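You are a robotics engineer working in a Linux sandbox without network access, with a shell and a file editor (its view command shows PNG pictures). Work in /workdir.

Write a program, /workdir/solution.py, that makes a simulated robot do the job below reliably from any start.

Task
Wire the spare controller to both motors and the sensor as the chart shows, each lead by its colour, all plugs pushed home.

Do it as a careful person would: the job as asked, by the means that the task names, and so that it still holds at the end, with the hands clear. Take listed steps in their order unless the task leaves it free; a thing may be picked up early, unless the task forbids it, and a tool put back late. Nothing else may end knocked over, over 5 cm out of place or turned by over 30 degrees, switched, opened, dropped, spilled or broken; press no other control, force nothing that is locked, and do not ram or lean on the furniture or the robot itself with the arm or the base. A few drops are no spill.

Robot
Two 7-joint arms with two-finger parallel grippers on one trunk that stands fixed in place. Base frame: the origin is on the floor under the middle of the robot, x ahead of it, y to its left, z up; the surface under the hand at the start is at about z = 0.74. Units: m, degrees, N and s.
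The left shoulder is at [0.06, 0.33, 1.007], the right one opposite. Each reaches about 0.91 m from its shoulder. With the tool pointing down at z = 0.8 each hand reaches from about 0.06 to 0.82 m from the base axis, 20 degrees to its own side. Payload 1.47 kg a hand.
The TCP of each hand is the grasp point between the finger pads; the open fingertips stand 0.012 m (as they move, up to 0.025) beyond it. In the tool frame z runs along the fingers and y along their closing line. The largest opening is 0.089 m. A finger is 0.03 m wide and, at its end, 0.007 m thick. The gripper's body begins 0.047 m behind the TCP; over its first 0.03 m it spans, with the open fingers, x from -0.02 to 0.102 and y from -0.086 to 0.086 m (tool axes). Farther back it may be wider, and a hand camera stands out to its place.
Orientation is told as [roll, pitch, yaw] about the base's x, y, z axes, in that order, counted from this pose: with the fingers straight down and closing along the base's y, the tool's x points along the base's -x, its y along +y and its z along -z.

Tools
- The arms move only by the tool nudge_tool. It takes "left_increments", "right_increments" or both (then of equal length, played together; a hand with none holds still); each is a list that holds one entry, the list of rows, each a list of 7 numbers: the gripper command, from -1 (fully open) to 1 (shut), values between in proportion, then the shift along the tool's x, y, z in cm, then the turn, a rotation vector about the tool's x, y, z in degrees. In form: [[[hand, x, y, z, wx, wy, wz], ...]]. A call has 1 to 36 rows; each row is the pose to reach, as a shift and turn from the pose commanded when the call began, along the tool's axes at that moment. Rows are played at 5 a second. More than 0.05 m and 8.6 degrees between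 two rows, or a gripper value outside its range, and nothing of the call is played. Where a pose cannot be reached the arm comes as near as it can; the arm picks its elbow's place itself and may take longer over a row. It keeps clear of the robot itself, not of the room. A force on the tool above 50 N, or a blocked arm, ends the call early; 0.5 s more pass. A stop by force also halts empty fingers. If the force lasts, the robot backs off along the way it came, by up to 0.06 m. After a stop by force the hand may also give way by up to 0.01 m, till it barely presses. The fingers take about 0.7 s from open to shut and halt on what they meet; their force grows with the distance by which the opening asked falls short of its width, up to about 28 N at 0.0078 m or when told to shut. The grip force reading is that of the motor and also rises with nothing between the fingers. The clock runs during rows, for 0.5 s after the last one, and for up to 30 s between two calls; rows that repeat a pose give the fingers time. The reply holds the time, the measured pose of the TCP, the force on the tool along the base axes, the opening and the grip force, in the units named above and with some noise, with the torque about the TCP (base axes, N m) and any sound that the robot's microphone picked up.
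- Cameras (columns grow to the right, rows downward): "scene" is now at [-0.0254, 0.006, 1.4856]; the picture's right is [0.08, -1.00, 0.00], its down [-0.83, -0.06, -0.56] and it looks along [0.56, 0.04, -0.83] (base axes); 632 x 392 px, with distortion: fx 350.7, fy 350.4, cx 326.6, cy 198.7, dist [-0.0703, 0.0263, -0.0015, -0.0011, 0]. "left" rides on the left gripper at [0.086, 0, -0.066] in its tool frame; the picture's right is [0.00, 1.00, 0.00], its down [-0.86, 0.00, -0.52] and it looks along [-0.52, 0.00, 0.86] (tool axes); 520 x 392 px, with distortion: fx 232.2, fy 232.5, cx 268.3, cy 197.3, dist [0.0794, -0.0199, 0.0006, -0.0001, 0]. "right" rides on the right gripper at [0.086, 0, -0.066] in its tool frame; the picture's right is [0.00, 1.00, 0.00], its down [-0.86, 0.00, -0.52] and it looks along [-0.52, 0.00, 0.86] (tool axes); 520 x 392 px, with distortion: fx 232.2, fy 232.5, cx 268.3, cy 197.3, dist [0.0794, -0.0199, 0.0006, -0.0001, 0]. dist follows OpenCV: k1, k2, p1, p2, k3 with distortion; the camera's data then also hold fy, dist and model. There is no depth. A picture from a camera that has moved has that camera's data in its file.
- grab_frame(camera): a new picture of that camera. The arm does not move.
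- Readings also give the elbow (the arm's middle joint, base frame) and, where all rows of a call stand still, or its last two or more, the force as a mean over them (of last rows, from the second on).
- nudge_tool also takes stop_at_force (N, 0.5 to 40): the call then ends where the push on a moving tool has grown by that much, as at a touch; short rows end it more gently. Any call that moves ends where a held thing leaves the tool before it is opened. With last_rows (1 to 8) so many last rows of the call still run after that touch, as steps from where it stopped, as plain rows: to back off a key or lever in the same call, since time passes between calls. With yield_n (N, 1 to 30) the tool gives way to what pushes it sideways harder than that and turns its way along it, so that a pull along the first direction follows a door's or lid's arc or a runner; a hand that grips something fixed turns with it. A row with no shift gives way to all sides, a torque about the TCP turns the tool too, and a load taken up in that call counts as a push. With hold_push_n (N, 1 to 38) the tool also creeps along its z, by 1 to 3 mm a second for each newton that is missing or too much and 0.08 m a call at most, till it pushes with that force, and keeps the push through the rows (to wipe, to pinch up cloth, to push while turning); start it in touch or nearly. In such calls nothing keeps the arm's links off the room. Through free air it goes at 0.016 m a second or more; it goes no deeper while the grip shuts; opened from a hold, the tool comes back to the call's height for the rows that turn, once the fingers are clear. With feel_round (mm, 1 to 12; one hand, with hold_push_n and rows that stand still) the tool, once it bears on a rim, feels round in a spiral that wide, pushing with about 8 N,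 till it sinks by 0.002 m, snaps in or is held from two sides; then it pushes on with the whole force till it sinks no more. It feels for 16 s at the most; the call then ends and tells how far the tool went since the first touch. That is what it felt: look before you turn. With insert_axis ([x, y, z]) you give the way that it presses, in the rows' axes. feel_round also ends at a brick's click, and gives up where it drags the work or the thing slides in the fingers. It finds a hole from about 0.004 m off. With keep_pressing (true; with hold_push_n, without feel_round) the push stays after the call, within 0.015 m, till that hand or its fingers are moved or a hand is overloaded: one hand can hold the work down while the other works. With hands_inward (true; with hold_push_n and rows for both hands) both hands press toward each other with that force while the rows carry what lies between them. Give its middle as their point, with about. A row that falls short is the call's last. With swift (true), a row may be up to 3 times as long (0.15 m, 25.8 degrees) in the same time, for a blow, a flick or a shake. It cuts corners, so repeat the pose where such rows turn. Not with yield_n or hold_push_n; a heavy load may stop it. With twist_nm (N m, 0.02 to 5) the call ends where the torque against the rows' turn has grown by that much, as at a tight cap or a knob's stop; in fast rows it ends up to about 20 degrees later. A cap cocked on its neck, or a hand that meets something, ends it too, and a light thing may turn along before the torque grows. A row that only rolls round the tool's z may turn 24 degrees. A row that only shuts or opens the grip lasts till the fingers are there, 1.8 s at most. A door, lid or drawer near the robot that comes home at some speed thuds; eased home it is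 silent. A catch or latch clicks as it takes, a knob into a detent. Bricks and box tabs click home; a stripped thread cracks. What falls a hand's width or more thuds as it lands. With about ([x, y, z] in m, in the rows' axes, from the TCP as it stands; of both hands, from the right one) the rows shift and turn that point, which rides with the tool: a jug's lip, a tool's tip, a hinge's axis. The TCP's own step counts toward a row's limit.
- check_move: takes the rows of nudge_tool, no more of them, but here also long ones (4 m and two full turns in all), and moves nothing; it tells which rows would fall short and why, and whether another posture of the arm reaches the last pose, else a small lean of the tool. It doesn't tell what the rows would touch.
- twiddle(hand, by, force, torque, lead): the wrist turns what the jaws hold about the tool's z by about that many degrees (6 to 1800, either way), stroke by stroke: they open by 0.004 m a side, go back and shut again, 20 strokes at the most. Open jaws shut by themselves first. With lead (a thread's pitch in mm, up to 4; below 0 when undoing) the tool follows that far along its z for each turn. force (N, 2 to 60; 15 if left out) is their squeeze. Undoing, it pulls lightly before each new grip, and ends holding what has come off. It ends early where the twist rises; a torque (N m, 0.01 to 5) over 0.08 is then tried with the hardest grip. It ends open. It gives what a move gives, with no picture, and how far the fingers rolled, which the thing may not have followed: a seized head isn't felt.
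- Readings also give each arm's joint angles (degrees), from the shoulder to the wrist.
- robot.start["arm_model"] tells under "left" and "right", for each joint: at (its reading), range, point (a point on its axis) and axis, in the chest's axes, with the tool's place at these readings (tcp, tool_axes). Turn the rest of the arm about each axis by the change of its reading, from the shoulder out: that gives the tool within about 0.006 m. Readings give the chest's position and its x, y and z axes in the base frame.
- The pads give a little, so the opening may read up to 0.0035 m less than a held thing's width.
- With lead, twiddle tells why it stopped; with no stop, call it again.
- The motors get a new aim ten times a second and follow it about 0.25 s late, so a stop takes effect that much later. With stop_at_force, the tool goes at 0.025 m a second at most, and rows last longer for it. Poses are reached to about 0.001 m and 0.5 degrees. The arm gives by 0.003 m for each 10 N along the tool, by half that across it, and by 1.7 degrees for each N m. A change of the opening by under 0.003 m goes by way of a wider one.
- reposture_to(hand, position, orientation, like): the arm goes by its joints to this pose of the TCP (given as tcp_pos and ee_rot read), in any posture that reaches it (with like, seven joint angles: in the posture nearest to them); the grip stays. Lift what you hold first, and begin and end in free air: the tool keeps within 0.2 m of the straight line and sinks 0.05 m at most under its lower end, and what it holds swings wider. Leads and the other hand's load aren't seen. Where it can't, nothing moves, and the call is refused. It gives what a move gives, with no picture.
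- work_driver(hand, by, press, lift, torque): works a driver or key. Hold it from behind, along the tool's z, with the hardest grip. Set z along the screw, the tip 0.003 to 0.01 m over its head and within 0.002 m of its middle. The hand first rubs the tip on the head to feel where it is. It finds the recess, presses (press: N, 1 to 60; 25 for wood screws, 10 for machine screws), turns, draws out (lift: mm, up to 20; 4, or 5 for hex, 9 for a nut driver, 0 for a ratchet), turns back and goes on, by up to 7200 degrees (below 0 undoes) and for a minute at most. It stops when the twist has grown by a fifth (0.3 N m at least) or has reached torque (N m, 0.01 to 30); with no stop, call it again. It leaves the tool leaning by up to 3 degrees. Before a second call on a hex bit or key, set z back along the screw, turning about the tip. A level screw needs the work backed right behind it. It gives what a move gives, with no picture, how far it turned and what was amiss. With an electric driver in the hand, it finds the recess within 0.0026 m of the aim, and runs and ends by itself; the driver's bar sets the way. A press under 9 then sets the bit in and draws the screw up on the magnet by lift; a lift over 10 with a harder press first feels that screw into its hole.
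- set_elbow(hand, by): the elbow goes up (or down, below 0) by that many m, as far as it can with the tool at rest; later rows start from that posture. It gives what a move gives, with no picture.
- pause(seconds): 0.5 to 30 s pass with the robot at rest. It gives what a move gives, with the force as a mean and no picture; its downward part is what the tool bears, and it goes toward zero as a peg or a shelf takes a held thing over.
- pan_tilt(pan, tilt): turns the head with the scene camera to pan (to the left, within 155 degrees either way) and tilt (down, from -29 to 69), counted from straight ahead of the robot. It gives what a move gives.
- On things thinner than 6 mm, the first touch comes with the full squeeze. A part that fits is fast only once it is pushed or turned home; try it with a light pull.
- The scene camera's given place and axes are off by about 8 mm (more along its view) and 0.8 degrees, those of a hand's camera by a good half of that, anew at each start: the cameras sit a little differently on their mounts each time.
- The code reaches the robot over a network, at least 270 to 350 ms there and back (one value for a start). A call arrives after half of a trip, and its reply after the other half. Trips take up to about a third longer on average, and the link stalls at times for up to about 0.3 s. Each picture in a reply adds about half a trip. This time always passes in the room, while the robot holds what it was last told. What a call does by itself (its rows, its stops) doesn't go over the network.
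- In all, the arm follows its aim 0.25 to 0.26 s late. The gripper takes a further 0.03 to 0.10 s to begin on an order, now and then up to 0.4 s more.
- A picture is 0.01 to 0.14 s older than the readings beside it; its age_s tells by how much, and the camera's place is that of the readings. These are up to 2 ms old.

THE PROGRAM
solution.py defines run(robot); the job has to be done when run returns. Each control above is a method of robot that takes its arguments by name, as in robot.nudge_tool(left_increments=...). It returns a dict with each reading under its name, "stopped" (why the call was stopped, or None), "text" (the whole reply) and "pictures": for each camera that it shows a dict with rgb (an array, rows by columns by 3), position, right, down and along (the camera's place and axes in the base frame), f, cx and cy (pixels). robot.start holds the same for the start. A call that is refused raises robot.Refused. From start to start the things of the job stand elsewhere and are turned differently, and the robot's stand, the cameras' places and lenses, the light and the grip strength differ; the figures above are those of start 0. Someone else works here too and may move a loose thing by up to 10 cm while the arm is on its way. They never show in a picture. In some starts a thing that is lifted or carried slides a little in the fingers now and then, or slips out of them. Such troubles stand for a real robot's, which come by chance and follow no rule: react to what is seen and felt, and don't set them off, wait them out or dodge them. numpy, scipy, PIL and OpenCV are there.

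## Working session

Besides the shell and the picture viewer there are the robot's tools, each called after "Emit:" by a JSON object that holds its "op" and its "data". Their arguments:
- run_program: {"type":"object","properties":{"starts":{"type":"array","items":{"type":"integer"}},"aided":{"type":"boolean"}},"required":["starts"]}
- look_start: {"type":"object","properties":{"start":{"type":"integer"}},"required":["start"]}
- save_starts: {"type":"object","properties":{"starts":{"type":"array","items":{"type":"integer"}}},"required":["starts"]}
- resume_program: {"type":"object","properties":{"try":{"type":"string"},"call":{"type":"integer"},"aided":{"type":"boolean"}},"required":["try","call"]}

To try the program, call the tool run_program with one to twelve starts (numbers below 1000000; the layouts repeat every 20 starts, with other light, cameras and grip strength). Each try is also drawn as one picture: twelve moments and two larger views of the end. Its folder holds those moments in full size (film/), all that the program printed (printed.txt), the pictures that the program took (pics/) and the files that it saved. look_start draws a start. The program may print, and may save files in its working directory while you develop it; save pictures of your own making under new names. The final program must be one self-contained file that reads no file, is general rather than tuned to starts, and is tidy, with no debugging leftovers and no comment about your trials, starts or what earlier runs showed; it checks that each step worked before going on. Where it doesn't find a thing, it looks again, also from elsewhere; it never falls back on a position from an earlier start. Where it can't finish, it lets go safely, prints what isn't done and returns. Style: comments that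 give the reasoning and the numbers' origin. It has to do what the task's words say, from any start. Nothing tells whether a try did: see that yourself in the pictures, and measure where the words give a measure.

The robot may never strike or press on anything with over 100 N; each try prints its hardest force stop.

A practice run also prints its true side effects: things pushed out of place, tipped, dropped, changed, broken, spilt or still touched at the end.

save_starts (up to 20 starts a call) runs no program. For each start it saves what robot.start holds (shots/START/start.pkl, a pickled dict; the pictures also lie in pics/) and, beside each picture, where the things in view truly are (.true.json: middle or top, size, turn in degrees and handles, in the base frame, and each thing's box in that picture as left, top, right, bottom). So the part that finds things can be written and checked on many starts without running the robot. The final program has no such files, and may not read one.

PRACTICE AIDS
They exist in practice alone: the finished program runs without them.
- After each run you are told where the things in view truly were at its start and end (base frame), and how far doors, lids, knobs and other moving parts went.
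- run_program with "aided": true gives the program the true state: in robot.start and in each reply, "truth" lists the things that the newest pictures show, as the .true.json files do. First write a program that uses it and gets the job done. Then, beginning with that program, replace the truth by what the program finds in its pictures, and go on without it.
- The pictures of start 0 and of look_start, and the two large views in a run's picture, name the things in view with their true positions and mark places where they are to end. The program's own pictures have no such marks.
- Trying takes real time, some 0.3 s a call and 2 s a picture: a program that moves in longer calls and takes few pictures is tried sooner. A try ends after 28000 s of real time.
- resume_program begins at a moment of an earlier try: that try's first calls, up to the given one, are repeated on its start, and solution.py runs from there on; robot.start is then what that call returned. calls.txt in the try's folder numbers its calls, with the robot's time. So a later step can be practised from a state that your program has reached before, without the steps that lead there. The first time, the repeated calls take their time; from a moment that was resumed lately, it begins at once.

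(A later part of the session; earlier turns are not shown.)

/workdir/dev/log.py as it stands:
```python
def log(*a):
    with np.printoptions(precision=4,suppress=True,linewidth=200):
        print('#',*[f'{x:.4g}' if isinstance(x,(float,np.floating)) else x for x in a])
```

Emit:
{"op": "run_program", "data": {"starts": [0,4,13,9], "aided": true}}

```text
start 0: the program ran to its end; ended at 95 s after 70 calls; force stops 0; side effects: rig red lead a is still touched; picture: runs/006_start0/film.png
truly, at the start (base frame, m): yellow lead middle [0.378, -0.189, 0.743]; yellow plug middle [0.456, -0.118, 0.746], turned -82.0 degrees; yellow plug middle [0.472, -0.237, 0.746], turned -82.0 degrees; red lead middle [0.399, 0.129, 0.743]; red plug middle [0.455, 0.217, 0.746], turned -67.0 degrees; red plug middle [0.502, 0.107, 0.746], turned -67.0 degrees; blue lead middle [0.381, 0.0, 0.743]; blue plug middle [0.463, 0.066, 0.746], turned -86.0 degrees; blue plug middle [0.472, -0.053, 0.746], turned -86.0 degrees; wiring chart middle [0.81, -0.021, 0.873], turned -88.0 degrees; blue thumb nut middle [0.567, 0.435, 0.747], turned -90.0 degrees
truly, at the end (base frame, m): yellow lead middle [0.378, -0.189, 0.743]; yellow plug middle [0.456, -0.118, 0.746], turned -82.0 degrees; yellow plug middle [0.472, -0.237, 0.746], turned -82.0 degrees; red lead middle [0.436, 0.145, 0.754]; red plug middle [0.539, 0.185, 0.778], turned -90.0 degrees; red plug middle [0.503, 0.107, 0.746], turned -71.0 degrees; blue lead middle [0.381, 0.0, 0.743]; blue plug middle [0.463, 0.066, 0.746], turned -86.0 degrees; blue plug middle [0.472, -0.053, 0.746], turned -86.0 degrees; blue thumb nut middle [0.567, 0.435, 0.747], turned -90.0 degrees; counterweight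 disc middle [0.652, 0.431, 0.744], turned -90.0 degrees; ballast block middle [0.562, 0.5, 0.755], turned -93.0 degrees; wiring chart middle [0.81, -0.021, 0.873], turned -88.0 degrees; counterweight disc middle [0.652, 0.503, 0.744], turned -90.0 degrees; ball ring middle [0.747, 0.475, 0.744], turned 90.0 degrees; ballast block middle [0.562, 0.565, 0.755], turned -86.0 degrees

start 4: the program ran to its end; ended at 99 s after 72 calls; force stops 0; side effects: rig red lead a is still touched; picture: runs/006_start4/film.png
truly, at the start (base frame, m): yellow lead middle [0.334, -0.125, 0.743]; yellow plug middle [0.43, -0.081, 0.746], turned -100.0 degrees; yellow plug middle [0.409, -0.199, 0.746], turned -100.0 degrees; red lead middle [0.361, 0.093, 0.744]; red plug middle [0.417, 0.179, 0.746], turned -70.0 degrees; red plug middle [0.465, 0.074, 0.746], turned -66.0 degrees; blue lead middle [0.374, 0.069, 0.743]; blue plug middle [0.459, 0.131, 0.746], turned -89.0 degrees; blue plug middle [0.462, 0.011, 0.746], turned -88.0 degrees; blue thumb nut middle [0.517, 0.485, 0.747], turned -90.0 degrees
truly, at the end (base frame, m): yellow lead middle [0.334, -0.125, 0.743]; yellow plug middle [0.43, -0.081, 0.746], turned -100.0 degrees; yellow plug middle [0.409, -0.199, 0.746], turned -100.0 degrees; red lead middle [0.396, 0.171, 0.754]; red plug middle [0.489, 0.235, 0.777], turned -90.0 degrees; red plug middle [0.467, 0.078, 0.746], turned -110.0 degrees; blue lead middle [0.374, 0.069, 0.743]; blue plug middle [0.459, 0.131, 0.746], turned -89.0 degrees; blue plug middle [0.462, 0.011, 0.746], turned -88.0 degrees; blue thumb nut middle [0.517, 0.485, 0.747], turned -90.0 degrees; counterweight disc middle [0.602, 0.481, 0.744],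 turned -90.0 degrees; ballast block middle [0.512, 0.55, 0.755], turned -93.0 degrees; counterweight disc middle [0.602, 0.553, 0.744], turned -90.0 degrees; wiring chart middle [0.757, -0.008, 0.873], turned -88.0 degrees; ball ring middle [0.697, 0.525, 0.744], turned 90.0 degrees; ballast block middle [0.512, 0.615, 0.755], turned -86.0 degrees

start 13: the program crashed; ended at 23 s after 17 calls; force stops 0; side effects: none; picture: runs/006_start13/film.png
truly, at the start (base frame, m): yellow lead middle [0.328, -0.113, 0.744]; yellow plug middle [0.425, -0.073, 0.747], turned -104.0 degrees; yellow plug middle [0.4, -0.19, 0.746], turned -102.0 degrees; red lead middle [0.387, -0.054, 0.744]; red plug middle [0.424, 0.043, 0.747], turned -57.0 degrees; red plug middle [0.494, -0.056, 0.746], turned -56.0 degrees; blue lead middle [0.392, 0.051, 0.743]; blue plug middle [0.481, 0.107, 0.746], turned -92.0 degrees; blue plug middle [0.477, -0.013, 0.746], turned -92.0 degrees; blue thumb nut middle [0.567, 0.385, 0.747], turned -90.0 degrees; counterweight disc middle [0.652, 0.381, 0.744], turned -90.0 degrees; ballast block middle [0.562, 0.45, 0.755], turned -93.0 degrees
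truly, at the end (base frame, m): yellow lead middle [0.328, -0.113, 0.744]; yellow plug middle [0.425, -0.073, 0.747], turned -104.0 degrees; yellow plug middle [0.4, -0.19, 0.746], turned -102.0 degrees; red lead middle [0.387, -0.054, 0.744]; red plug middle [0.424, 0.043, 0.747], turned -57.0 degrees; red plug middle [0.494, -0.056, 0.746], turned -56.0 degrees; blue lead middle [0.392, 0.051, 0.743]; blue plug middle [0.481, 0.107, 0.746], turned -92.0 degrees; blue plug middle [0.477, -0.013, 0.746], turned -92.0 degrees; blue thumb nut middle [0.567, 0.385, 0.747], turned -90.0 degrees; wiring chart middle [0.832, -0.051, 0.873], turned -85.0 degrees; counterweight disc middle [0.652, 0.381, 0.744], turned -90.0 degrees; ballast block middle [0.562, 0.45, 0.755], turned -93.0 degrees; counterweight disc middle [0.652, 0.453, 0.744], turned -90.0 degrees; ballast block middle [0.562, 0.515, 0.755], turned -86.0 degrees




















































































































































































































































































































































































































































































































































































































































































































































































































































































































































































































































































































































































































































































































































































































































































































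







































































































































































































































































































































































































Traceback (most recent call last):
  File "solution.py", line 811, in run
    _run(r)
    ~~~~^^^
  File "solution.py", line 756, in run
    j=Job(robot); j.study(); print(j.wiring); j.calibrate(); leads=j.survey()
                                              ~~~~~~~~~~~^^
  File "solution.py", line 738, in calibrate
    raise Mishap("the sockets do not show well enough")
<run_path>.Mishap: the sockets do not show well enough

start 9: the program crashed; ended at 24 s after 18 calls; force stops 0; side effects: none; picture: runs/006_start9/film.png
truly, at the start (base frame, m): yellow lead middle [0.256, -0.223, 0.743]; yellow plug middle [0.361, -0.213, 0.746], turned -120.0 degrees; yellow plug middle [0.302, -0.318, 0.746], turned -120.0 degrees; red lead middle [0.22, -0.099, 0.743]; red plug middle [0.266, -0.005, 0.746], turned -61.0 degrees; red plug middle [0.324, -0.109, 0.747], turned -61.0 degrees; blue lead middle [0.322, -0.085, 0.743]; blue plug middle [0.407, -0.023, 0.746], turned -89.0 degrees; blue plug middle [0.41, -0.143, 0.746], turned -89.0 degrees; wiring chart middle [0.691, -0.2, 0.873], turned -98.0 degrees
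truly, at the end (base frame, m): yellow lead middle [0.256, -0.223, 0.743]; yellow plug middle [0.361, -0.213, 0.746], turned -120.0 degrees; yellow plug middle [0.302, -0.318, 0.746], turned -120.0 degrees; red lead middle [0.22, -0.099, 0.743]; red plug middle [0.266, -0.005, 0.746], turned -61.0 degrees; red plug middle [0.324, -0.109, 0.747], turned -61.0 degrees; blue lead middle [0.322, -0.085, 0.743]; blue plug middle [0.407, -0.023, 0.746], turned -89.0 degrees; blue plug middle [0.41, -0.143, 0.746], turned -89.0 degrees; wiring chart middle [0.691, -0.2, 0.873], turned -98.0 degrees; blue thumb nut middle [0.467, 0.335, 0.747], turned -90.0 degrees; counterweight disc middle [0.552, 0.331, 0.744], turned -90.0 degrees; ballast block middle [0.462, 0.4, 0.755], turned -93.0 degrees; contest ball middle [0.647, 0.375, 0.77], turned 90.0 degrees; ball ring middle [0.647, 0.375, 0.744], turned 90.0 degrees
































































































































































































































































































































































































































































































































































































































































































































































































































































































































































































































































































































































































































































































































































































































































































































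












































































































































Traceback (most recent call last):
  File "solution.py", line 811, in run
    _run(r)
    ~~~~^^^
  File "solution.py", line 756, in run
    j=Job(robot); j.study(); print(j.wiring); j.calibrate(); leads=j.survey()
                                              ~~~~~~~~~~~^^
  File "solution.py", line 714, in calibrate
    self.go({hand: [Pose.of(x, 0.115 * hand.sign - 0.02, z, *turn)] for hand in self.hands})
    ~~~~~~~^^^^^^^^^^^^^^^^^^^^^^^^^^^^^^^^^^^^^^^^^^^^^^^^^^^^^^^^^^^^^^^^^^^^^^^^^^^^^^^^^
  File "solution.py", line 672, in go
    raise Mishap(f"the {hand.side} hand does not reach its place")
<run_path>.Mishap: the right hand does not reach its place
```

```bash
cd /workdir; sed -i "/2500/d" dev/wrap.py; grep -v '^$' runs/006_start0/printed.txt | grep -vE "line|grab_ camera=[a-z]*$|loose" | sed -n '4,200p' | cut -c1-190 | grep -vE "^(3|6|9|12|15|18) nudge" | head -86; grep -E "sockets|adjust" runs/006_start13/printed.txt | cut -c1-170; grep -E "^1[5-8] " runs/006_start9/printed.txt | cut -c1-200
```

```text
{'red': ('port 1', 'CATCH'), 'yellow': ('WINCH', 'port 3'), 'blue': ('port 4', 'SENSOR')}
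# board [ 0.0056 -0.0041  0.      0.2813  0.      0.    ] 0.6514
# sockets left ['WINCH', 'port 2', 'port 3', 'port 4']
# board [ 0.0082  0.0002  0.     -0.8625  0.      0.    ] 0.7931
# sockets right ['CATCH', 'SENSOR', 'port 1', 'port 2', 'port 3', 'port 4']
# adjust [0.5656 0.0317 0.7403 0.3222] [-0.0003  0.0002  0.0056  0.1607 -0.047   0.0074] [ 0.0004 -0.0009 -0.004  -0.4023  0.046   0.0252] 0.03506
# sockets left ['port 1', 'port 2', 'port 3', 'port 4']
# sockets right ['SENSOR', 'port 1', 'port 2', 'port 3']
# adjust [ 0.5613  0.032   0.7405 -0.061 ] [ 0.0009 -0.0021  0.003   0.4414 -0.2335  0.0488] [ 0.0018 -0.0042 -0.0077 -0.1315 -0.1754  0.0926] 0.02941
# sockets left ['WINCH', 'port 1', 'port 2', 'port 3', 'port 4']
# sockets right ['CATCH', 'SENSOR', 'port 2', 'port 3', 'port 4']
# adjust [0.5608 0.0318 0.7406 0.0362] [ 0.0012 -0.0021  0.0028  0.4296 -0.3508  0.1553] [ 0.0015 -0.0058 -0.008  -0.2115 -0.1926 -0.238 ] 0.083
# sockets left ['WINCH', 'CATCH', 'port 3', 'port 4']
# sockets right ['CATCH', 'port 2', 'port 3', 'port 4']
# adjust [0.5609 0.0312 0.7404 0.0685] [ 0.0005 -0.0022  0.0028  0.425  -0.2882  0.1924] [ 0.0008 -0.0062 -0.0077 -0.2539 -0.1566 -0.3084] 0.1166
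# sockets left ['WINCH', 'port 2', 'port 3', 'port 4']
# sockets right ['CATCH', 'SENSOR', 'port 2', 'port 3', 'port 4']
# adjust [0.5612 0.0313 0.7402 0.0262] [ 0.0006 -0.0021  0.0033  0.4169 -0.3184  0.2023] [ 0.0006 -0.0062 -0.0073 -0.2107 -0.1028 -0.2884] 0.1392
#   seat port 1 [-0.0157  0.057   0.0368 -0.2209 -0.2334  0.4929] 0
#   seat CATCH [-0.0158 -0.14    0.0368  0.1653 -0.2429 -1.5317] 0
#   seat WINCH [-0.0169  0.1553  0.0374 -0.2406 -0.2222 20.4599] 0
#   seat port 3 [ -0.0159  -0.019    0.0369  -0.175   -0.1599 -15.1821] -2.09e-05
#   seat port 4 [-0.0159 -0.057   0.0369  0.1346 -0.2155 15.0368] 0
#   seat SENSOR [ -0.0157  -0.22     0.0369   0.4014  -0.2512 -17.4525] 0
# PLUG red [ 0.4545  0.2186  0.747  23.2853  0.5292  0.1116]
# PLUG red [ 0.5016  0.1082  0.7473 23.0638  0.1434 -0.2458]
# on [] 133
# PLUG yellow [ 0.455  -0.1163  0.7452  7.8496 -0.6701  1.8963]
# PLUG yellow [ 0.471  -0.2357  0.7442  8.7881 -0.4047  0.6468]
# on [] 135
# PLUG blue [0.4624 0.0676 0.7474 4.8556 0.587  0.3805]
# PLUG blue [ 0.4718 -0.0518  0.7467  4.98    0.2727 -0.0314]
# on [] 135
21 nudge  t=28.0 L[0.4636 0.2262 0.8406][0.2 15.2 23.1]F[0.1 0.7 0.0]w0.0243 R[0.4309 -0.2172 0.8899][-0.3 -0.3 0.2]F[-0.5 0.1 -0.3]w0.0234 
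23 nudge  t=30.1 L[0.4478 0.215 0.7895][0.0 0.1 23.5]F[-0.4 0.0 0.0]w0.0243 
24 nudge  t=31.4 L[0.446 0.2147 0.7887][0.0 0.1 23.0]F[0.5 0.5 -0.2]w0.0243 
# near [ 0.4552  0.2185  0.7467 23.1119 -0.4546 -0.1235] 0.9415
# near [ 0.4551  0.2187  0.7464 23.2711  2.512   0.3389] 0.8998
# near [ 0.4554  0.2188  0.746  23.8845  1.9816  3.1098] 0.9127
26 nudge stop_at_force=4 t=34.3 L[0.4466 0.2139 0.7667][0.0 0.0 23.9]F[1.0 0.4 -0.5]w0.0243 
27 nudge  t=35.9 L[0.4464 0.2139 0.7667][-0.2 -0.4 23.9]F[0.02 0.01 0.01]w0.0128  T:r[0.455 0.218 0.747]/24/90
# grip [ 0.0091  0.     -0.02  ]
# marks (array([-0.6156, -0.7749, -0.8354]), np.float64(0.002022338198656811)) [-0.0859  0.0009  0.066 ]
29 nudge  t=39.0 L[0.525 0.1869 0.7965][0.0 0.1 0.2]F[-0.4 -0.1 1.1]w0.0132  T:r[0.535 0.187 0.776]/0/90
30 nudge  t=40.2 L[0.5246 0.1856 0.7976][0.0 0.2 -0.2]F[-0.6 0.3 -0.1]w0.0132  T:r[0.534 0.186 0.777]/0/90
31 nudge  t=41.5 L[0.5248 0.1867 0.7977][0.0 0.2 0.3]F[0.0 -0.2 0.4]w0.0132  T:r[0.534 0.187 0.777]/0/90
32 nudge  t=42.7 L[0.5249 0.1857 0.7976][0.0 -0.4 -0.2]F[-0.2 0.1 -0.7]w0.0132  T:r[0.534 0.186 0.777]/0/90
# marks (array([-0.6149, -0.7741, -0.8354]), np.float64(0.0017188577764332613)) [-0.0866  0.001   0.0658]
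34 nudge  t=44.6 L[0.5258 0.1857 0.7973][0.0 -0.3 -0.2]F[-0.19 -0.16 0.44]w0.0132  T:r[0.535 0.186 0.777]/0/90
35 nudge  t=46.0 L[0.5259 0.1857 0.7974][0.0 -0.3 -0.2]F[0.17 0.13 -0.3]w0.0127 
36 nudge  t=47.5 L[0.5278 0.1859 0.7975][0.0 -0.3 -0.2]F[-0.22 0.19 -0.09]w0.0127  T:r[0.537 0.186 0.777]/0/90
37 nudge  t=48.9 L[0.5287 0.186 0.7973][0.0 -0.3 -0.2]F[0.14 0.27 -0.09]w0.0127  T:r[0.538 0.186 0.777]/0/90
38 nudge  t=50.3 L[0.5301 0.1852 0.7979][0.0 -0.4 -0.2]F[-1.65 -0.28 2.03]w0.0127  T:r[0.54 0.185 0.778]/0/90
39 nudge  t=51.7 L[0.5309 0.1851 0.7979][0.0 -0.4 -0.2]F[-3.07 0.16 2.94]w0.0127 
40 nudge  t=53.1 L[0.5316 0.1853 0.7981][0.0 -0.3 -0.3]F[-4.42 -0.86 3.07]w0.0127  T:r[0.541 0.185 0.778]/0/90 r[0.502 0.107 0.746]/22/90
41 nudge  t=54.6 L[0.5318 0.1852 0.7981][0.0 -0.3 -0.2]F[-5.77 0.67 4.59]w0.0127 
42 nudge  t=56.0 L[0.5318 0.1852 0.7981][0.0 -0.3 -0.2]F[-5.49 0.44 4.31]w0.0127 
43 nudge  t=57.4 L[0.5331 0.1855 0.7981][0.0 -0.4 -0.3]F[-6.82 -0.31 5.48]w0.0127  T:r[0.542 0.185 0.778]/0/90
44 nudge  t=58.8 L[0.5336 0.1854 0.7981][0.0 -0.3 -0.2]F[-8.18 0.6 7.26]w0.0127  T:r[0.543 0.185 0.778]/0/90
45 nudge  t=60.3 L[0.5337 0.1852 0.7982][0.0 -0.2 -0.2]F[-8.01 0.99 6.12]w0.0127 
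46 nudge  t=61.7 L[0.534 0.1852 0.7983][0.1 -0.1 -0.3]F[-9.88 0.55 6.45]w0.0127 
47 nudge  t=63.1 L[0.5346 0.1852 0.7981][0.1 0.0 -0.3]F[-11.49 0.59 7.31]w0.0127  T:r[0.544 0.185 0.778]/0/90 r[0.502 0.107 0.746]/21/90
48 nudge  t=64.5 L[0.5376 0.1853 0.7982][0.0 -0.1 -0.3]F[-9.28 -0.23 5.47]w0.0127 heard: snap T:r[0.547 0.185 0.778]/0/90 r[0.503 0.107 0.746]/20/90
49 nudge  t=66.0 L[0.5376 0.1853 0.7981][0.0 -0.1 -0.3]F[-9.04 -0.05 5.73]w0.0127 
50 nudge  t=67.4 L[0.5385 0.1852 0.7979][0.0 -0.1 -0.3]F[-8.83 0.22 5.39]w0.0127  T:r[0.548 0.185 0.778]/0/90
51 nudge  t=68.8 L[0.5387 0.1852 0.798][0.1 0.0 -0.2]F[-10.53 0.33 6.53]w0.0127 
52 nudge  t=70.2 L[0.5388 0.1852 0.798][0.1 0.1 -0.2]F[-13.06 0.41 7.55]w0.0127 
53 nudge  t=71.6 L[0.5389 0.1852 0.798][0.1 0.3 -0.2]F[-17.19 0.55 9.69]w0.0127 
# marks (array([-0.6086, -0.7733, -0.8378]), np.float64(0.0014585628561356475)) [-0.0865  0.0011  0.0661]
55 nudge  t=73.6 L[0.5389 0.1852 0.798][0.1 0.3 -0.2]F[-17.05 0.36 9.57]w0.0127 
56 nudge  t=75.0 L[0.5388 0.1852 0.7979][0.1 0.2 -0.2]F[-12.84 0.02 7.52]w0.0127 
57 nudge  t=76.4 L[0.5388 0.1852 0.7979][0.1 0.1 -0.2]F[-10.75 -0.09 6.27]w0.0127 
58 nudge  t=77.8 L[0.5388 0.1852 0.7978][0.0 0.0 -0.2]F[-8.48 -0.21 5.62]w0.0127 
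59 nudge  t=79.2 L[0.5387 0.1853 0.7977][0.0 -0.2 -0.3]F[-3.82 -1.85 2.87]w0.0127 
60 nudge  t=80.7 L[0.5387 0.1853 0.7977][-0.1 -0.2 -0.3]F[-3.41 -1.38 2.96]w0.0127 
61 nudge  t=82.1 L[0.5386 0.1853 0.7977][-0.1 -0.4 -0.3]F[-1.32 -2.23 1.77]w0.0127  T:r[0.548 0.185 0.778]/0/91
62 nudge  t=83.5 L[0.5386 0.1853 0.7976][-0.1 -0.5 -0.3]F[1.29 -2.54 1.23]w0.0127 
63 nudge  t=84.9 L[0.5384 0.1853 0.7975][-0.1 -0.7 -0.3]F[5.77 -2.87 -1.27]w0.0127 
64 nudge  t=86.4 L[0.5384 0.1853 0.7975][-0.1 -0.7 -0.3]F[5.6 -3.08 -0.85]w0.0127 
65 nudge  t=87.8 L[0.5383 0.1853 0.7975][-0.1 -0.9 -0.2]F[7.73 -1.77 -1.74]w0.0127 
66 nudge  t=89.2 L[0.5381 0.1853 0.7975][-0.1 -0.9 -0.2]F[8.99 -1.87 -2.34]w0.0127 
67 nudge  t=90.6 L[0.5366 0.1854 0.7975][-0.2 -0.9 -0.3]F[8.99 -2.48 -2.54]w0.0127  T:r[0.546 0.185 0.778]/0/91
68 nudge  t=92.0 L[0.5352 0.1856 0.7975][-0.2 -0.9 -0.3]F[8.94 -2.78 -2.77]w0.0127  T:r[0.545 0.185 0.778]/0/91 r[0.503 0.107 0.746]/19/90
69 nudge  t=93.5 L[0.5351 0.1855 0.7975][-0.1 -0.9 -0.2]F[8.87 -1.53 -2.71]w0.0127 
70 nudge  t=94.9 L[0.5296 0.1857 0.7976][-0.1 -0.5 -0.3]F[0.96 -1.83 1.8]w0.0127 heard: pop T:r[0.539 0.185 0.778]/0/91
real time 74
# sockets right []
# sockets left []
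# sockets right ['CATCH']
# sockets right []
    raise Mishap("the sockets do not show well enough")
<run_path>.Mishap: the sockets do not show well enough
15 nudge  t=21.2 L[0.3987 0.0237 0.8305][9.7 -22.1 -19.8]F[0.0 -0.1 0.0]w0.0244 R[0.4024 -0.2049 0.8306][5.9 -24.4 -12.0]F[0.2 -0.4 0.0]w0.0234 right hand out of reach, approached as far as the arm ca
16 nudge  t=22.2 R[0.4023 -0.2047 0.8308][5.9 -24.4 -11.9]F[0.0 0.1 0.1]w0.0234 right hand out of reach, approached as far as the arm can: row 1 (row 1: the arm would meet the robot's body; short by 0
17 nudge  t=23.3 R[0.4023 -0.2047 0.8308][5.9 -24.4 -11.9]F[0.0 -0.7 0.0]w0.0234 right hand out of reach, approached as far as the arm can: row 1 (row 1: the arm would meet the robot's body; short by 
18 nudge  t=24.3 R[0.4023 -0.2047 0.8308][5.9 -24.4 -11.9]F[-0.1 0.0 -0.7]w0.0234 right hand out of reach, approached as far as the arm can: row 1 (row 1: the arm would meet the robot's body; short by
```

```bash
cd /workdir; ls; ls src dev runs; wc -l src/*.py dev/*.py; cat dev/mk.sh; cat src/a_head.py
```

```text
dev
pics
runs
shots
solution.py
src
start0
dev:
base.py
cam.py
core.py
e0.pkl
e0cal.npz
exp1.py
log.py
mk.sh
mont.py
t1.py
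t2.py
t3.py
t4.py
t5.py
wrap.py

runs:
002_start1
003_start0
004_start0
005_start0
006_start0
006_start13
006_start4
006_start9

src:
a_head.py
b_view.py
c_leads.py
d_rig.py
f_job.py
  117 src/a_head.py
  239 src/b_view.py
  200 src/c_leads.py
  118 src/d_rig.py
   75 src/f_job.py
   45 dev/base.py
   23 dev/cam.py
  754 dev/core.py
   27 dev/exp1.py
    5 dev/log.py
    9 dev/mont.py
   37 dev/t1.py
   19 dev/t2.py
   19 dev/t3.py
   30 dev/t4.py
   12 dev/t5.py
   37 dev/wrap.py
 1766 total
#!/bin/bash
# usage: mk.sh [main file]
cd /workdir
cat src/a_head.py dev/log.py src/[b-f]_*.py > dev/core.py
cat dev/core.py ${1:-src/z_run.py} dev/wrap.py > solution.py
python3 -c "import ast;ast.parse(open('solution.py').read())"
"""Wire the controller to the two motors and the sensor as the wiring chart shows.

1. The head camera finds the test board and reads the chart.
2. Both hand cameras look at the sockets from several sides.  That fixes the board
   and each camera's place on its hand to a fraction of a millimetre.
3. The leads are surveyed from above.  A lead is carried by both plugs, one in each
   hand, so that no loose end is dragged through the others.  A lead that lies on
   the next one, or where the next one's loop will fall, is first laid aside.
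4. Each plug is felt into its socket, pushed home and tried with a light pull.
   The survey is repeated after every step and every mishap, till all six are home.

Lengths are in m, angles in degrees, forces in N.  Once the board is found, places
are in the board frame: origin on the table under the middle of the controller's
front, x into that front, y to the left, z up.  A hand's frame sits at its TCP and
has these same axes when the fingers point down and close along y.  A plug's frame
sits in the middle of its body, with x along the pin.
"""
import itertools

import cv2
import numpy as np
from scipy import ndimage, optimize, sparse
from scipy.sparse import csgraph
from scipy.spatial import cKDTree
from scipy.spatial.distance import cdist
from scipy.spatial.transform import Rotation

# The parts' own sizes, triangulated from hand-camera pictures.
DEVICES = ("WINCH", "CATCH", "SENSOR")  # left to right; on the chart, top to bottom
PORTS = ("port 1", "port 2", "port 3", "port 4")
SOCKET_Y = dict(zip(DEVICES + PORTS, (0.155, -0.140, -0.220, 0.057, 0.019, -0.019, -0.057)))
SOCKET_Z = 0.037
HOLE_RADIUS, RING_RADIUS = 0.0029, 0.0037
CONTROLLER_SPAN = (-0.0835, 0.0835)
DEVICE_SPANS = ((0.121, 0.189), (-0.169, -0.111), (-0.249, -0.191))
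PLATE_TOP, BOX_TOP, BOX_DEPTH = 0.012, 0.064, 0.070
BOARD_SOLIDS = np.array([  # lowest and highest corner of the plate, the boxes, the motors
    [[-0.008, -0.257, 0], [0.078, 0.197, PLATE_TOP]],
    [[0, -0.249, 0], [BOX_DEPTH, 0.189, BOX_TOP]],
    [[0.025, -0.249, 0], [0.065, 0.195, 0.097]]])
BODY_HALF = np.array([0.014, 0.0065, 0.0065])  # a plug's body, with rounded edges
BODY_ROUNDING = 0.0015
PIN_TIP, BOOT_END = 0.024, -0.022  # along the plug
CABLE_LENGTH, CABLE_RADIUS = 0.278, 0.002  # from boot to boot
COLOURS = ("red", "yellow", "blue")

# The chart's print, from the middle of the sheet's foot: y to the left, h up the sheet.
CHART_LEAN = 26
CHART_LABEL_H = (0.223, 0.155, 0.085)
CHART_PORT_H = (0.202, 0.161, 0.119, 0.077)
CHART_PORT_Y = -0.103

# The robot, from its description.
TABLE_Z = 0.74  # only a first guess; the sockets' height corrects it
SIDES = {"left": 1, "right": -1}
SHOULDER_X, SHOULDER_Y = 0.06, 0.33
HAND_TO_TOOL = np.array([-1.0, 1.0, -1.0])  # the tool's x and z point the other way
FULL_OPENING = 0.089
FINGER_TIP, FINGER_HALF_WIDTH, FINGER_THICKNESS = 0.025, 0.015, 0.007


class Mishap(Exception):
    """A step did not go as planned: let go, look again and plan anew."""


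# ------------------------------------------------------------------------- geometry

class Pose:
    """A rigid frame; a @ b chains two, and pose(points) carries points out of it."""

    def __init__(self, p=(0, 0, 0), rot=np.eye(3)):
        self.p, self.rot = np.array(p, float), rot

    @classmethod
    def of(cls, x=0, y=0, z=0, yaw=0, pitch=0, roll=0):
        turn = Rotation.from_euler("ZYX", [yaw, pitch, roll], degrees=True)
        return cls((x, y, z), turn.as_matrix())

    def __matmul__(self, other):
        return Pose(self(other.p), self.rot @ other.rot)

    def __call__(self, points):
        return np.asarray(points, float) @ self.rot.T + self.p

    def inverse(self):
        return Pose(-self.rot.T @ self.p, self.rot.T)

    def shifted(self, x=0, y=0, z=0):
        return Pose(self.p + (x, y, z), self.rot)

    def numbers(self):
        """x, y, z, yaw, pitch, roll, as Pose.of takes them."""
        return np.r_[self.p, Rotation.from_matrix(self.rot).as_euler("ZYX", degrees=True)]

    @property
    def yaw(self):
        return np.degrees(np.arctan2(self.rot[1, 0], self.rot[0, 0]))

    @property
    def turn(self):
        return Rotation.from_matrix(self.rot).as_rotvec(degrees=True)


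def lattice(x, y, z):
    """All combinations of the coordinates, as points; single values add no dimension."""
    return np.squeeze(np.stack(np.meshgrid(x, y, z, indexing="ij"), -1))


def socket_point(name):
    return np.array([0, SOCKET_Y[name], SOCKET_Z])


def seat(name, gap=0.0):
    """The pose of a plug in that socket, with this gap between its body and the box."""
    return Pose(socket_point(name)).shifted(x=-BODY_HALF[0] - gap)
```

```bash
cd /workdir; cat src/b_view.py
```

```text
# ------------------------------------------------------------------------- pictures

class View:
    """One picture, with its camera's pose in the frame that points are given in."""

    def __init__(self, picture, frame=Pose(), mount=Pose()):
        axes = np.array([picture["right"], picture["down"], picture["along"]], float).T
        self.told = Pose(picture["position"], Rotation.from_matrix(axes).as_matrix())
        self.place(frame, mount)
        self.focal = np.array([picture["f"], picture.get("fy", picture["f"])])
        self.centre = np.array([picture["cx"], picture["cy"]])
        self.dist = picture.get("dist", np.zeros(5))
        self.rgb = np.asarray(picture["rgb"], np.float32)
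        self.unhidden = np.ones(self.rgb.shape[:2], np.float32)
        # Log ratios do not change with shade; the 6 grey levels calm the grain in black.
        red, green, blue = np.moveaxis(np.log(self.rgb + 6), -1, 0)
        self.light = np.log(self.rgb.mean(-1) + 6)
        self.red_green, self.green_blue = red - green, green - blue
        self._weigh_colours()

    def place(self, frame, mount):
        self.pose = frame.inverse() @ self.told @ mount

    def _weigh_colours(self):
        """tint: 0 on the wood, 1 on a lead; part: how much of a pixel a lead covers.

        Colours count from the wood's, which cancels the camera's cast.  The divisors
        are the leads' own distances from the wood.  Grey has a blue tint of 0.4.
        """
        wood = (abs(self.red_green - 0.27) < 0.17) & (abs(self.green_blue - 0.36) < 0.22)
        if wood.mean() < 0.02:
            wood[:] = True
        a = self.red_green - np.median(self.red_green[wood])
        b = self.green_blue - np.median(self.green_blue[wood])
        self.shade = np.exp(self.light - np.median(self.light[wood]))
        self.wood = (np.hypot(a, b) < 0.17).astype(np.float32)
        self.tint = {"red": (a - b / 2) / 0.78, "yellow": b / 0.76, "blue": -(a + b) / 1.43}
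        ramps = {"red": (0.2, 0.5), "yellow": (0.25, 0.6), "blue": (0.42, 0.66)}
        self.part = {colour: np.clip((self.tint[colour] - low) / (high - low), 0, 1)
                     for colour, (low, high) in ramps.items()}

    def project(self, points):
        q = (np.asarray(points, float) - self.pose.p) @ self.pose.rot
        depth = np.maximum(q[..., 2], 1e-3)
        x, y = np.clip(q[..., 0] / depth, -9, 9), np.clip(q[..., 1] / depth, -9, 9)
        k1, k2, p1, p2, k3 = self.dist
        r = np.minimum(x * x + y * y, 2.5)  # the lens model folds back far outside the picture
        bent = [x * k + 2 * p1 * x * y + p2 * (r + 2 * x * x),
                y * k + 2 * p2 * x * y + p1 * (r + 2 * y * y)]
        return np.stack(bent, -1) * self.focal + self.centre

    def sample(self, layer, points, outside=0.0, order=1):
        """The values of a picture-sized layer where these points appear."""
        pixels = self.project(points)
        return ndimage.map_coordinates(layer, [pixels[..., 1], pixels[..., 0]],
                                       order=order, cval=outside)

    def shows(self, points):
        return self.sample(self.unhidden, np.atleast_2d(points)).min() > 0.99

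    def hide(self, points):
        """Mark what lies behind the convex solid with these corners as not seen."""
        outline = cv2.convexHull(np.round(self.project(points)).astype(np.int32))
        cv2.fillConvexPoly(self.unhidden, outline, 0.0)


def correlation(samples, expected):
    a = samples - samples.mean(-1, keepdims=True)
    b = expected - expected.mean()
    return a @ b / (np.linalg.norm(a, axis=-1) * np.linalg.norm(b) + 1e-9)


def match_model(view, model, layers, guesses, step):
    """Where a thing stands on the table: its pose and the score, 1 for a perfect match.

    model holds points on the thing and what each layer should read there.  guesses are
    rows of x, y, z, yaw, about step apart; the best ones are refined by hill climbing.
    """
    points, expected = model

    def scores(poses, pictures, stride=1):
        x, y, z = points[::stride].T
        cos, sin = np.cos(np.radians(poses[:, 3:])), np.sin(np.radians(poses[:, 3:]))
        placed = np.stack([x * cos - y * sin, x * sin + y * cos, z + 0 * cos], -1)
        placed += poses[:, None, :3]
        return np.mean([correlation(view.sample(layer, placed, layer.mean()), want[::stride])
                        for layer, want in zip(pictures, expected)], 0)

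    blur = 0.5 * step * view.focal[0] / np.linalg.norm(guesses[:, :3].mean(0) - view.pose.p)
    blurred = [cv2.GaussianBlur(layer, (0, 0), blur) for layer in layers]
    rough = np.concatenate([scores(batch, blurred, len(points) // 150)
                            for batch in np.array_split(guesses, len(guesses) // 2000 + 1)])
    moves = np.array(list(itertools.product((0, -1, 1), (0, -1, 1), (0,), (0, -1, 1))))
    found = []
    for pose in guesses[np.argsort(-rough)[:3]]:
        size = step / 2
        while size > step / 40:
            near = pose + moves * size * (1, 1, 0, 300)  # 300 degrees a metre, 0.2 m out
            score = scores(near, layers)
            pose = near[score.argmax()]
            size /= 1 if score.argmax() else 2
        found.append((Pose.of(*pose), score.max()))
    return max(found, key=lambda match: match[1])


def shuffled(points, *expected):
    """A model in mixed order, so that every n-th point is a fair sample of it."""
    order = np.random.default_rng(0).permutation(len(points))
    return points[order], [np.asarray(values, float)[order] for values in expected]


# -------------------------------------------------------------- the board and the chart

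def board_model():
    """The boxes' tops and fronts and the wood round them: log brightness and log(R/G)."""
    def span(low, high):
        return np.arange(low + 0.002, high, 0.005)

    top, front = span(0, BOX_DEPTH), span(PLATE_TOP, BOX_TOP)
    patches = [(lattice(top, span(*CONTROLLER_SPAN), BOX_TOP), 0.7, -0.1),
               (lattice(0, span(*CONTROLLER_SPAN), front), 0.2, -0.1),
               (lattice(span(-0.03, 0), span(-0.27, 0.21), PLATE_TOP), 0, 0.27),
               (lattice(top, span(-0.28, -0.252), BOX_TOP), 0, 0.27),
               (lattice(top, span(0.2, 0.22), BOX_TOP), 0, 0.27)]
    patches += [(lattice(top, span(*gap), BOX_TOP), -0.2, 0.27)
                for gap in ((0.085, 0.1), (-0.097, -0.085))]
    for limits in DEVICE_SPANS:  # without the white names and what stands on top
        patches += [(lattice(span(0.016, 0.03), span(*limits), BOX_TOP), -0.5, -0.15),
                    (lattice(0, span(*limits), span(PLATE_TOP, 0.048)), -0.8, -0.05)]
    rows = np.array([(*point, light, red_green) for points, light, red_green in patches
                     for point in points.reshape(-1, 3)])
    return shuffled(rows[:, :3], rows[:, 3], rows[:, 4])


def find_board(view, guesses, step):
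    pose, score = match_model(view, board_model(), (view.light, view.red_green), guesses, step)
    log("board", pose.numbers(), score)
    return pose if score > 0.6 else None


def guess_grid(x, y, z, yaw):
    return np.array(list(itertools.product(x, y, [z], yaw)), float)


def on_chart(y, h):
    lean = np.radians(CHART_LEAN)
    y, h = np.meshgrid(y, h, indexing="ij")
    return np.stack([h * np.sin(lean), y, h * np.cos(lean)], -1), y, h


def chart_model():
    """The dark labels and the green panel with its dots: log brightness and greenness."""
    points, y, h = on_chart(np.arange(-0.2, 0.205, 0.006), np.arange(0.02, 0.268, 0.006))
    label = (abs(y - 0.145) < 0.05) & (abs(h[..., None] - CHART_LABEL_H).min(-1) < 0.023)
    panel = (abs(y + 0.126) < 0.058) & (abs(h - 0.151) < 0.1)
    dot = np.hypot(y - CHART_PORT_Y, abs(h[..., None] - CHART_PORT_H).min(-1)) < 0.01
    return shuffled(points.reshape(-1, 3), (-0.8 * label - 0.25 * panel - dot).ravel(),
                    (0.4 * label + panel - 0.6 * dot).ravel())


def read_chart(view):
    """{colour: (left socket, right socket)}, or None where the picture leaves a doubt."""
    greenness = np.clip(np.minimum(view.green_blue, 0.35) - view.red_green, -0.2, 0.6)
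    guesses = guess_grid(np.arange(0.04, 0.34, 0.015), np.arange(-0.3, 0.3, 0.015), 0,
                         np.arange(-40, 41, 8))
    chart, score = match_model(view, chart_model(), (view.light, greenness), guesses, 0.015)

    def line_at(colour, y_from, y_to, heights):
        """At which of these heights a level line of that colour runs, if plainly at one."""
        strength = []
        for h in heights:
            strip = on_chart(np.linspace(y_from, y_to, 8), h + np.arange(-0.018, 0.0181, 0.002))[0]
            tint = view.sample(view.tint[colour], chart(strip))
            strength.append(np.median(tint[:, 3:-3].max(1) - np.median(tint, 1)))
        second, best = np.sort(strength)[-2:]
        log("  line", colour, np.array(strength))
        return int(np.argmax(strength)) if best > max(0.1, 2 * second) else None

    log("chart", chart.numbers(), score)
    if score < 0.5:
        return None
    # Each line leaves its label level, and runs level again just before the panel.
    rows = [line_at(colour, 0.045, 0.085, CHART_LABEL_H) for colour in COLOURS]
    ports = [line_at(colour, -0.045, -0.085, CHART_PORT_H) for colour in COLOURS]
    if None in rows + ports or len(set(rows)) < 3 or len(set(ports)) < 3:
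        return None
    return {colour: tuple(sorted((DEVICES[row], PORTS[port]), key=SOCKET_Y.get, reverse=True))
            for colour, row, port in zip(COLOURS, rows, ports)}


def find_socket(view, name, within):
    """The pixel of a socket's middle, sought that far round its expected place, or None."""
    cell, half = 0.0002, 25
    point = socket_point(name)
    rim = point + lattice(0, (-0.005, 0.005), (-0.005, 0.005)).reshape(-1, 3)
    sight = point - view.pose.p
    if not view.shows(rim) or sight[0] < 0.45 * np.linalg.norm(sight):  # hidden, or too aslant
        return None
    reach = int(within / cell)
    steps = np.arange(-half - reach, half + reach + 1) * cell
    front = view.sample(view.rgb.mean(-1), point + lattice(0, steps, steps))
    radius = np.hypot(*np.meshgrid(steps[reach:-reach], steps[reach:-reach]))
    # A black hole in a steel ring, which is as bright as the controller's paint.
    paint = 1.0 if name in PORTS else 0.4
    pattern = np.select([radius < HOLE_RADIUS, radius < RING_RADIUS], [0.0, 1.0], paint)
    blur = 0.9 * np.linalg.norm(sight) / view.focal[0] / cell  # about a pixel
    pattern = cv2.GaussianBlur(pattern.astype(np.float32), (0, 0), blur)
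    match = cv2.matchTemplate(front, pattern, cv2.TM_CCOEFF_NORMED)
    i, j = np.unravel_index(match.argmax(), match.shape)
    if match[i, j] < 0.75 or max(abs(i - reach), abs(j - reach)) == reach:
        return None
    return view.project(point + (0, (i - reach) * cell, (j - reach) * cell))


def adjust(sightings, board, mounts):
    """The board's pose and the cameras' mount errors that best explain the sockets seen.

    sightings holds (side, view, points, pixels).  Also gives the median miss in pixels.
    """
    def unpack(v):
        return Pose.of(*v[:4]), {"left": Pose.of(*v[4:10]), "right": Pose.of(*v[10:])}

    def misses(v):
        frame, mount = unpack(v)
        for side, view, _, _ in sightings:
            view.place(frame, mount[side])
        return np.concatenate([view.project(points) - pixels
                               for _, view, points, pixels in sightings]).ravel()

    # What is known beforehand: the board roughly, the mounts to 5 mm and half a degree.
    spread = np.array([0.03, 0.03, 0.003, 5] + 2 * ([0.005] * 3 + [0.5] * 3))
    first = np.r_[board.numbers()[:4], mounts["left"].numbers(), mounts["right"].numbers()]
    prior = np.r_[first[:2], TABLE_Z, first[3], np.zeros(12)]
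    best = optimize.least_squares(lambda v: np.r_[misses(v) / 0.3, (v - prior) / spread],
                                  first, x_scale=spread, loss="soft_l1").x
    return (*unpack(best), np.median(abs(misses(best))))
```

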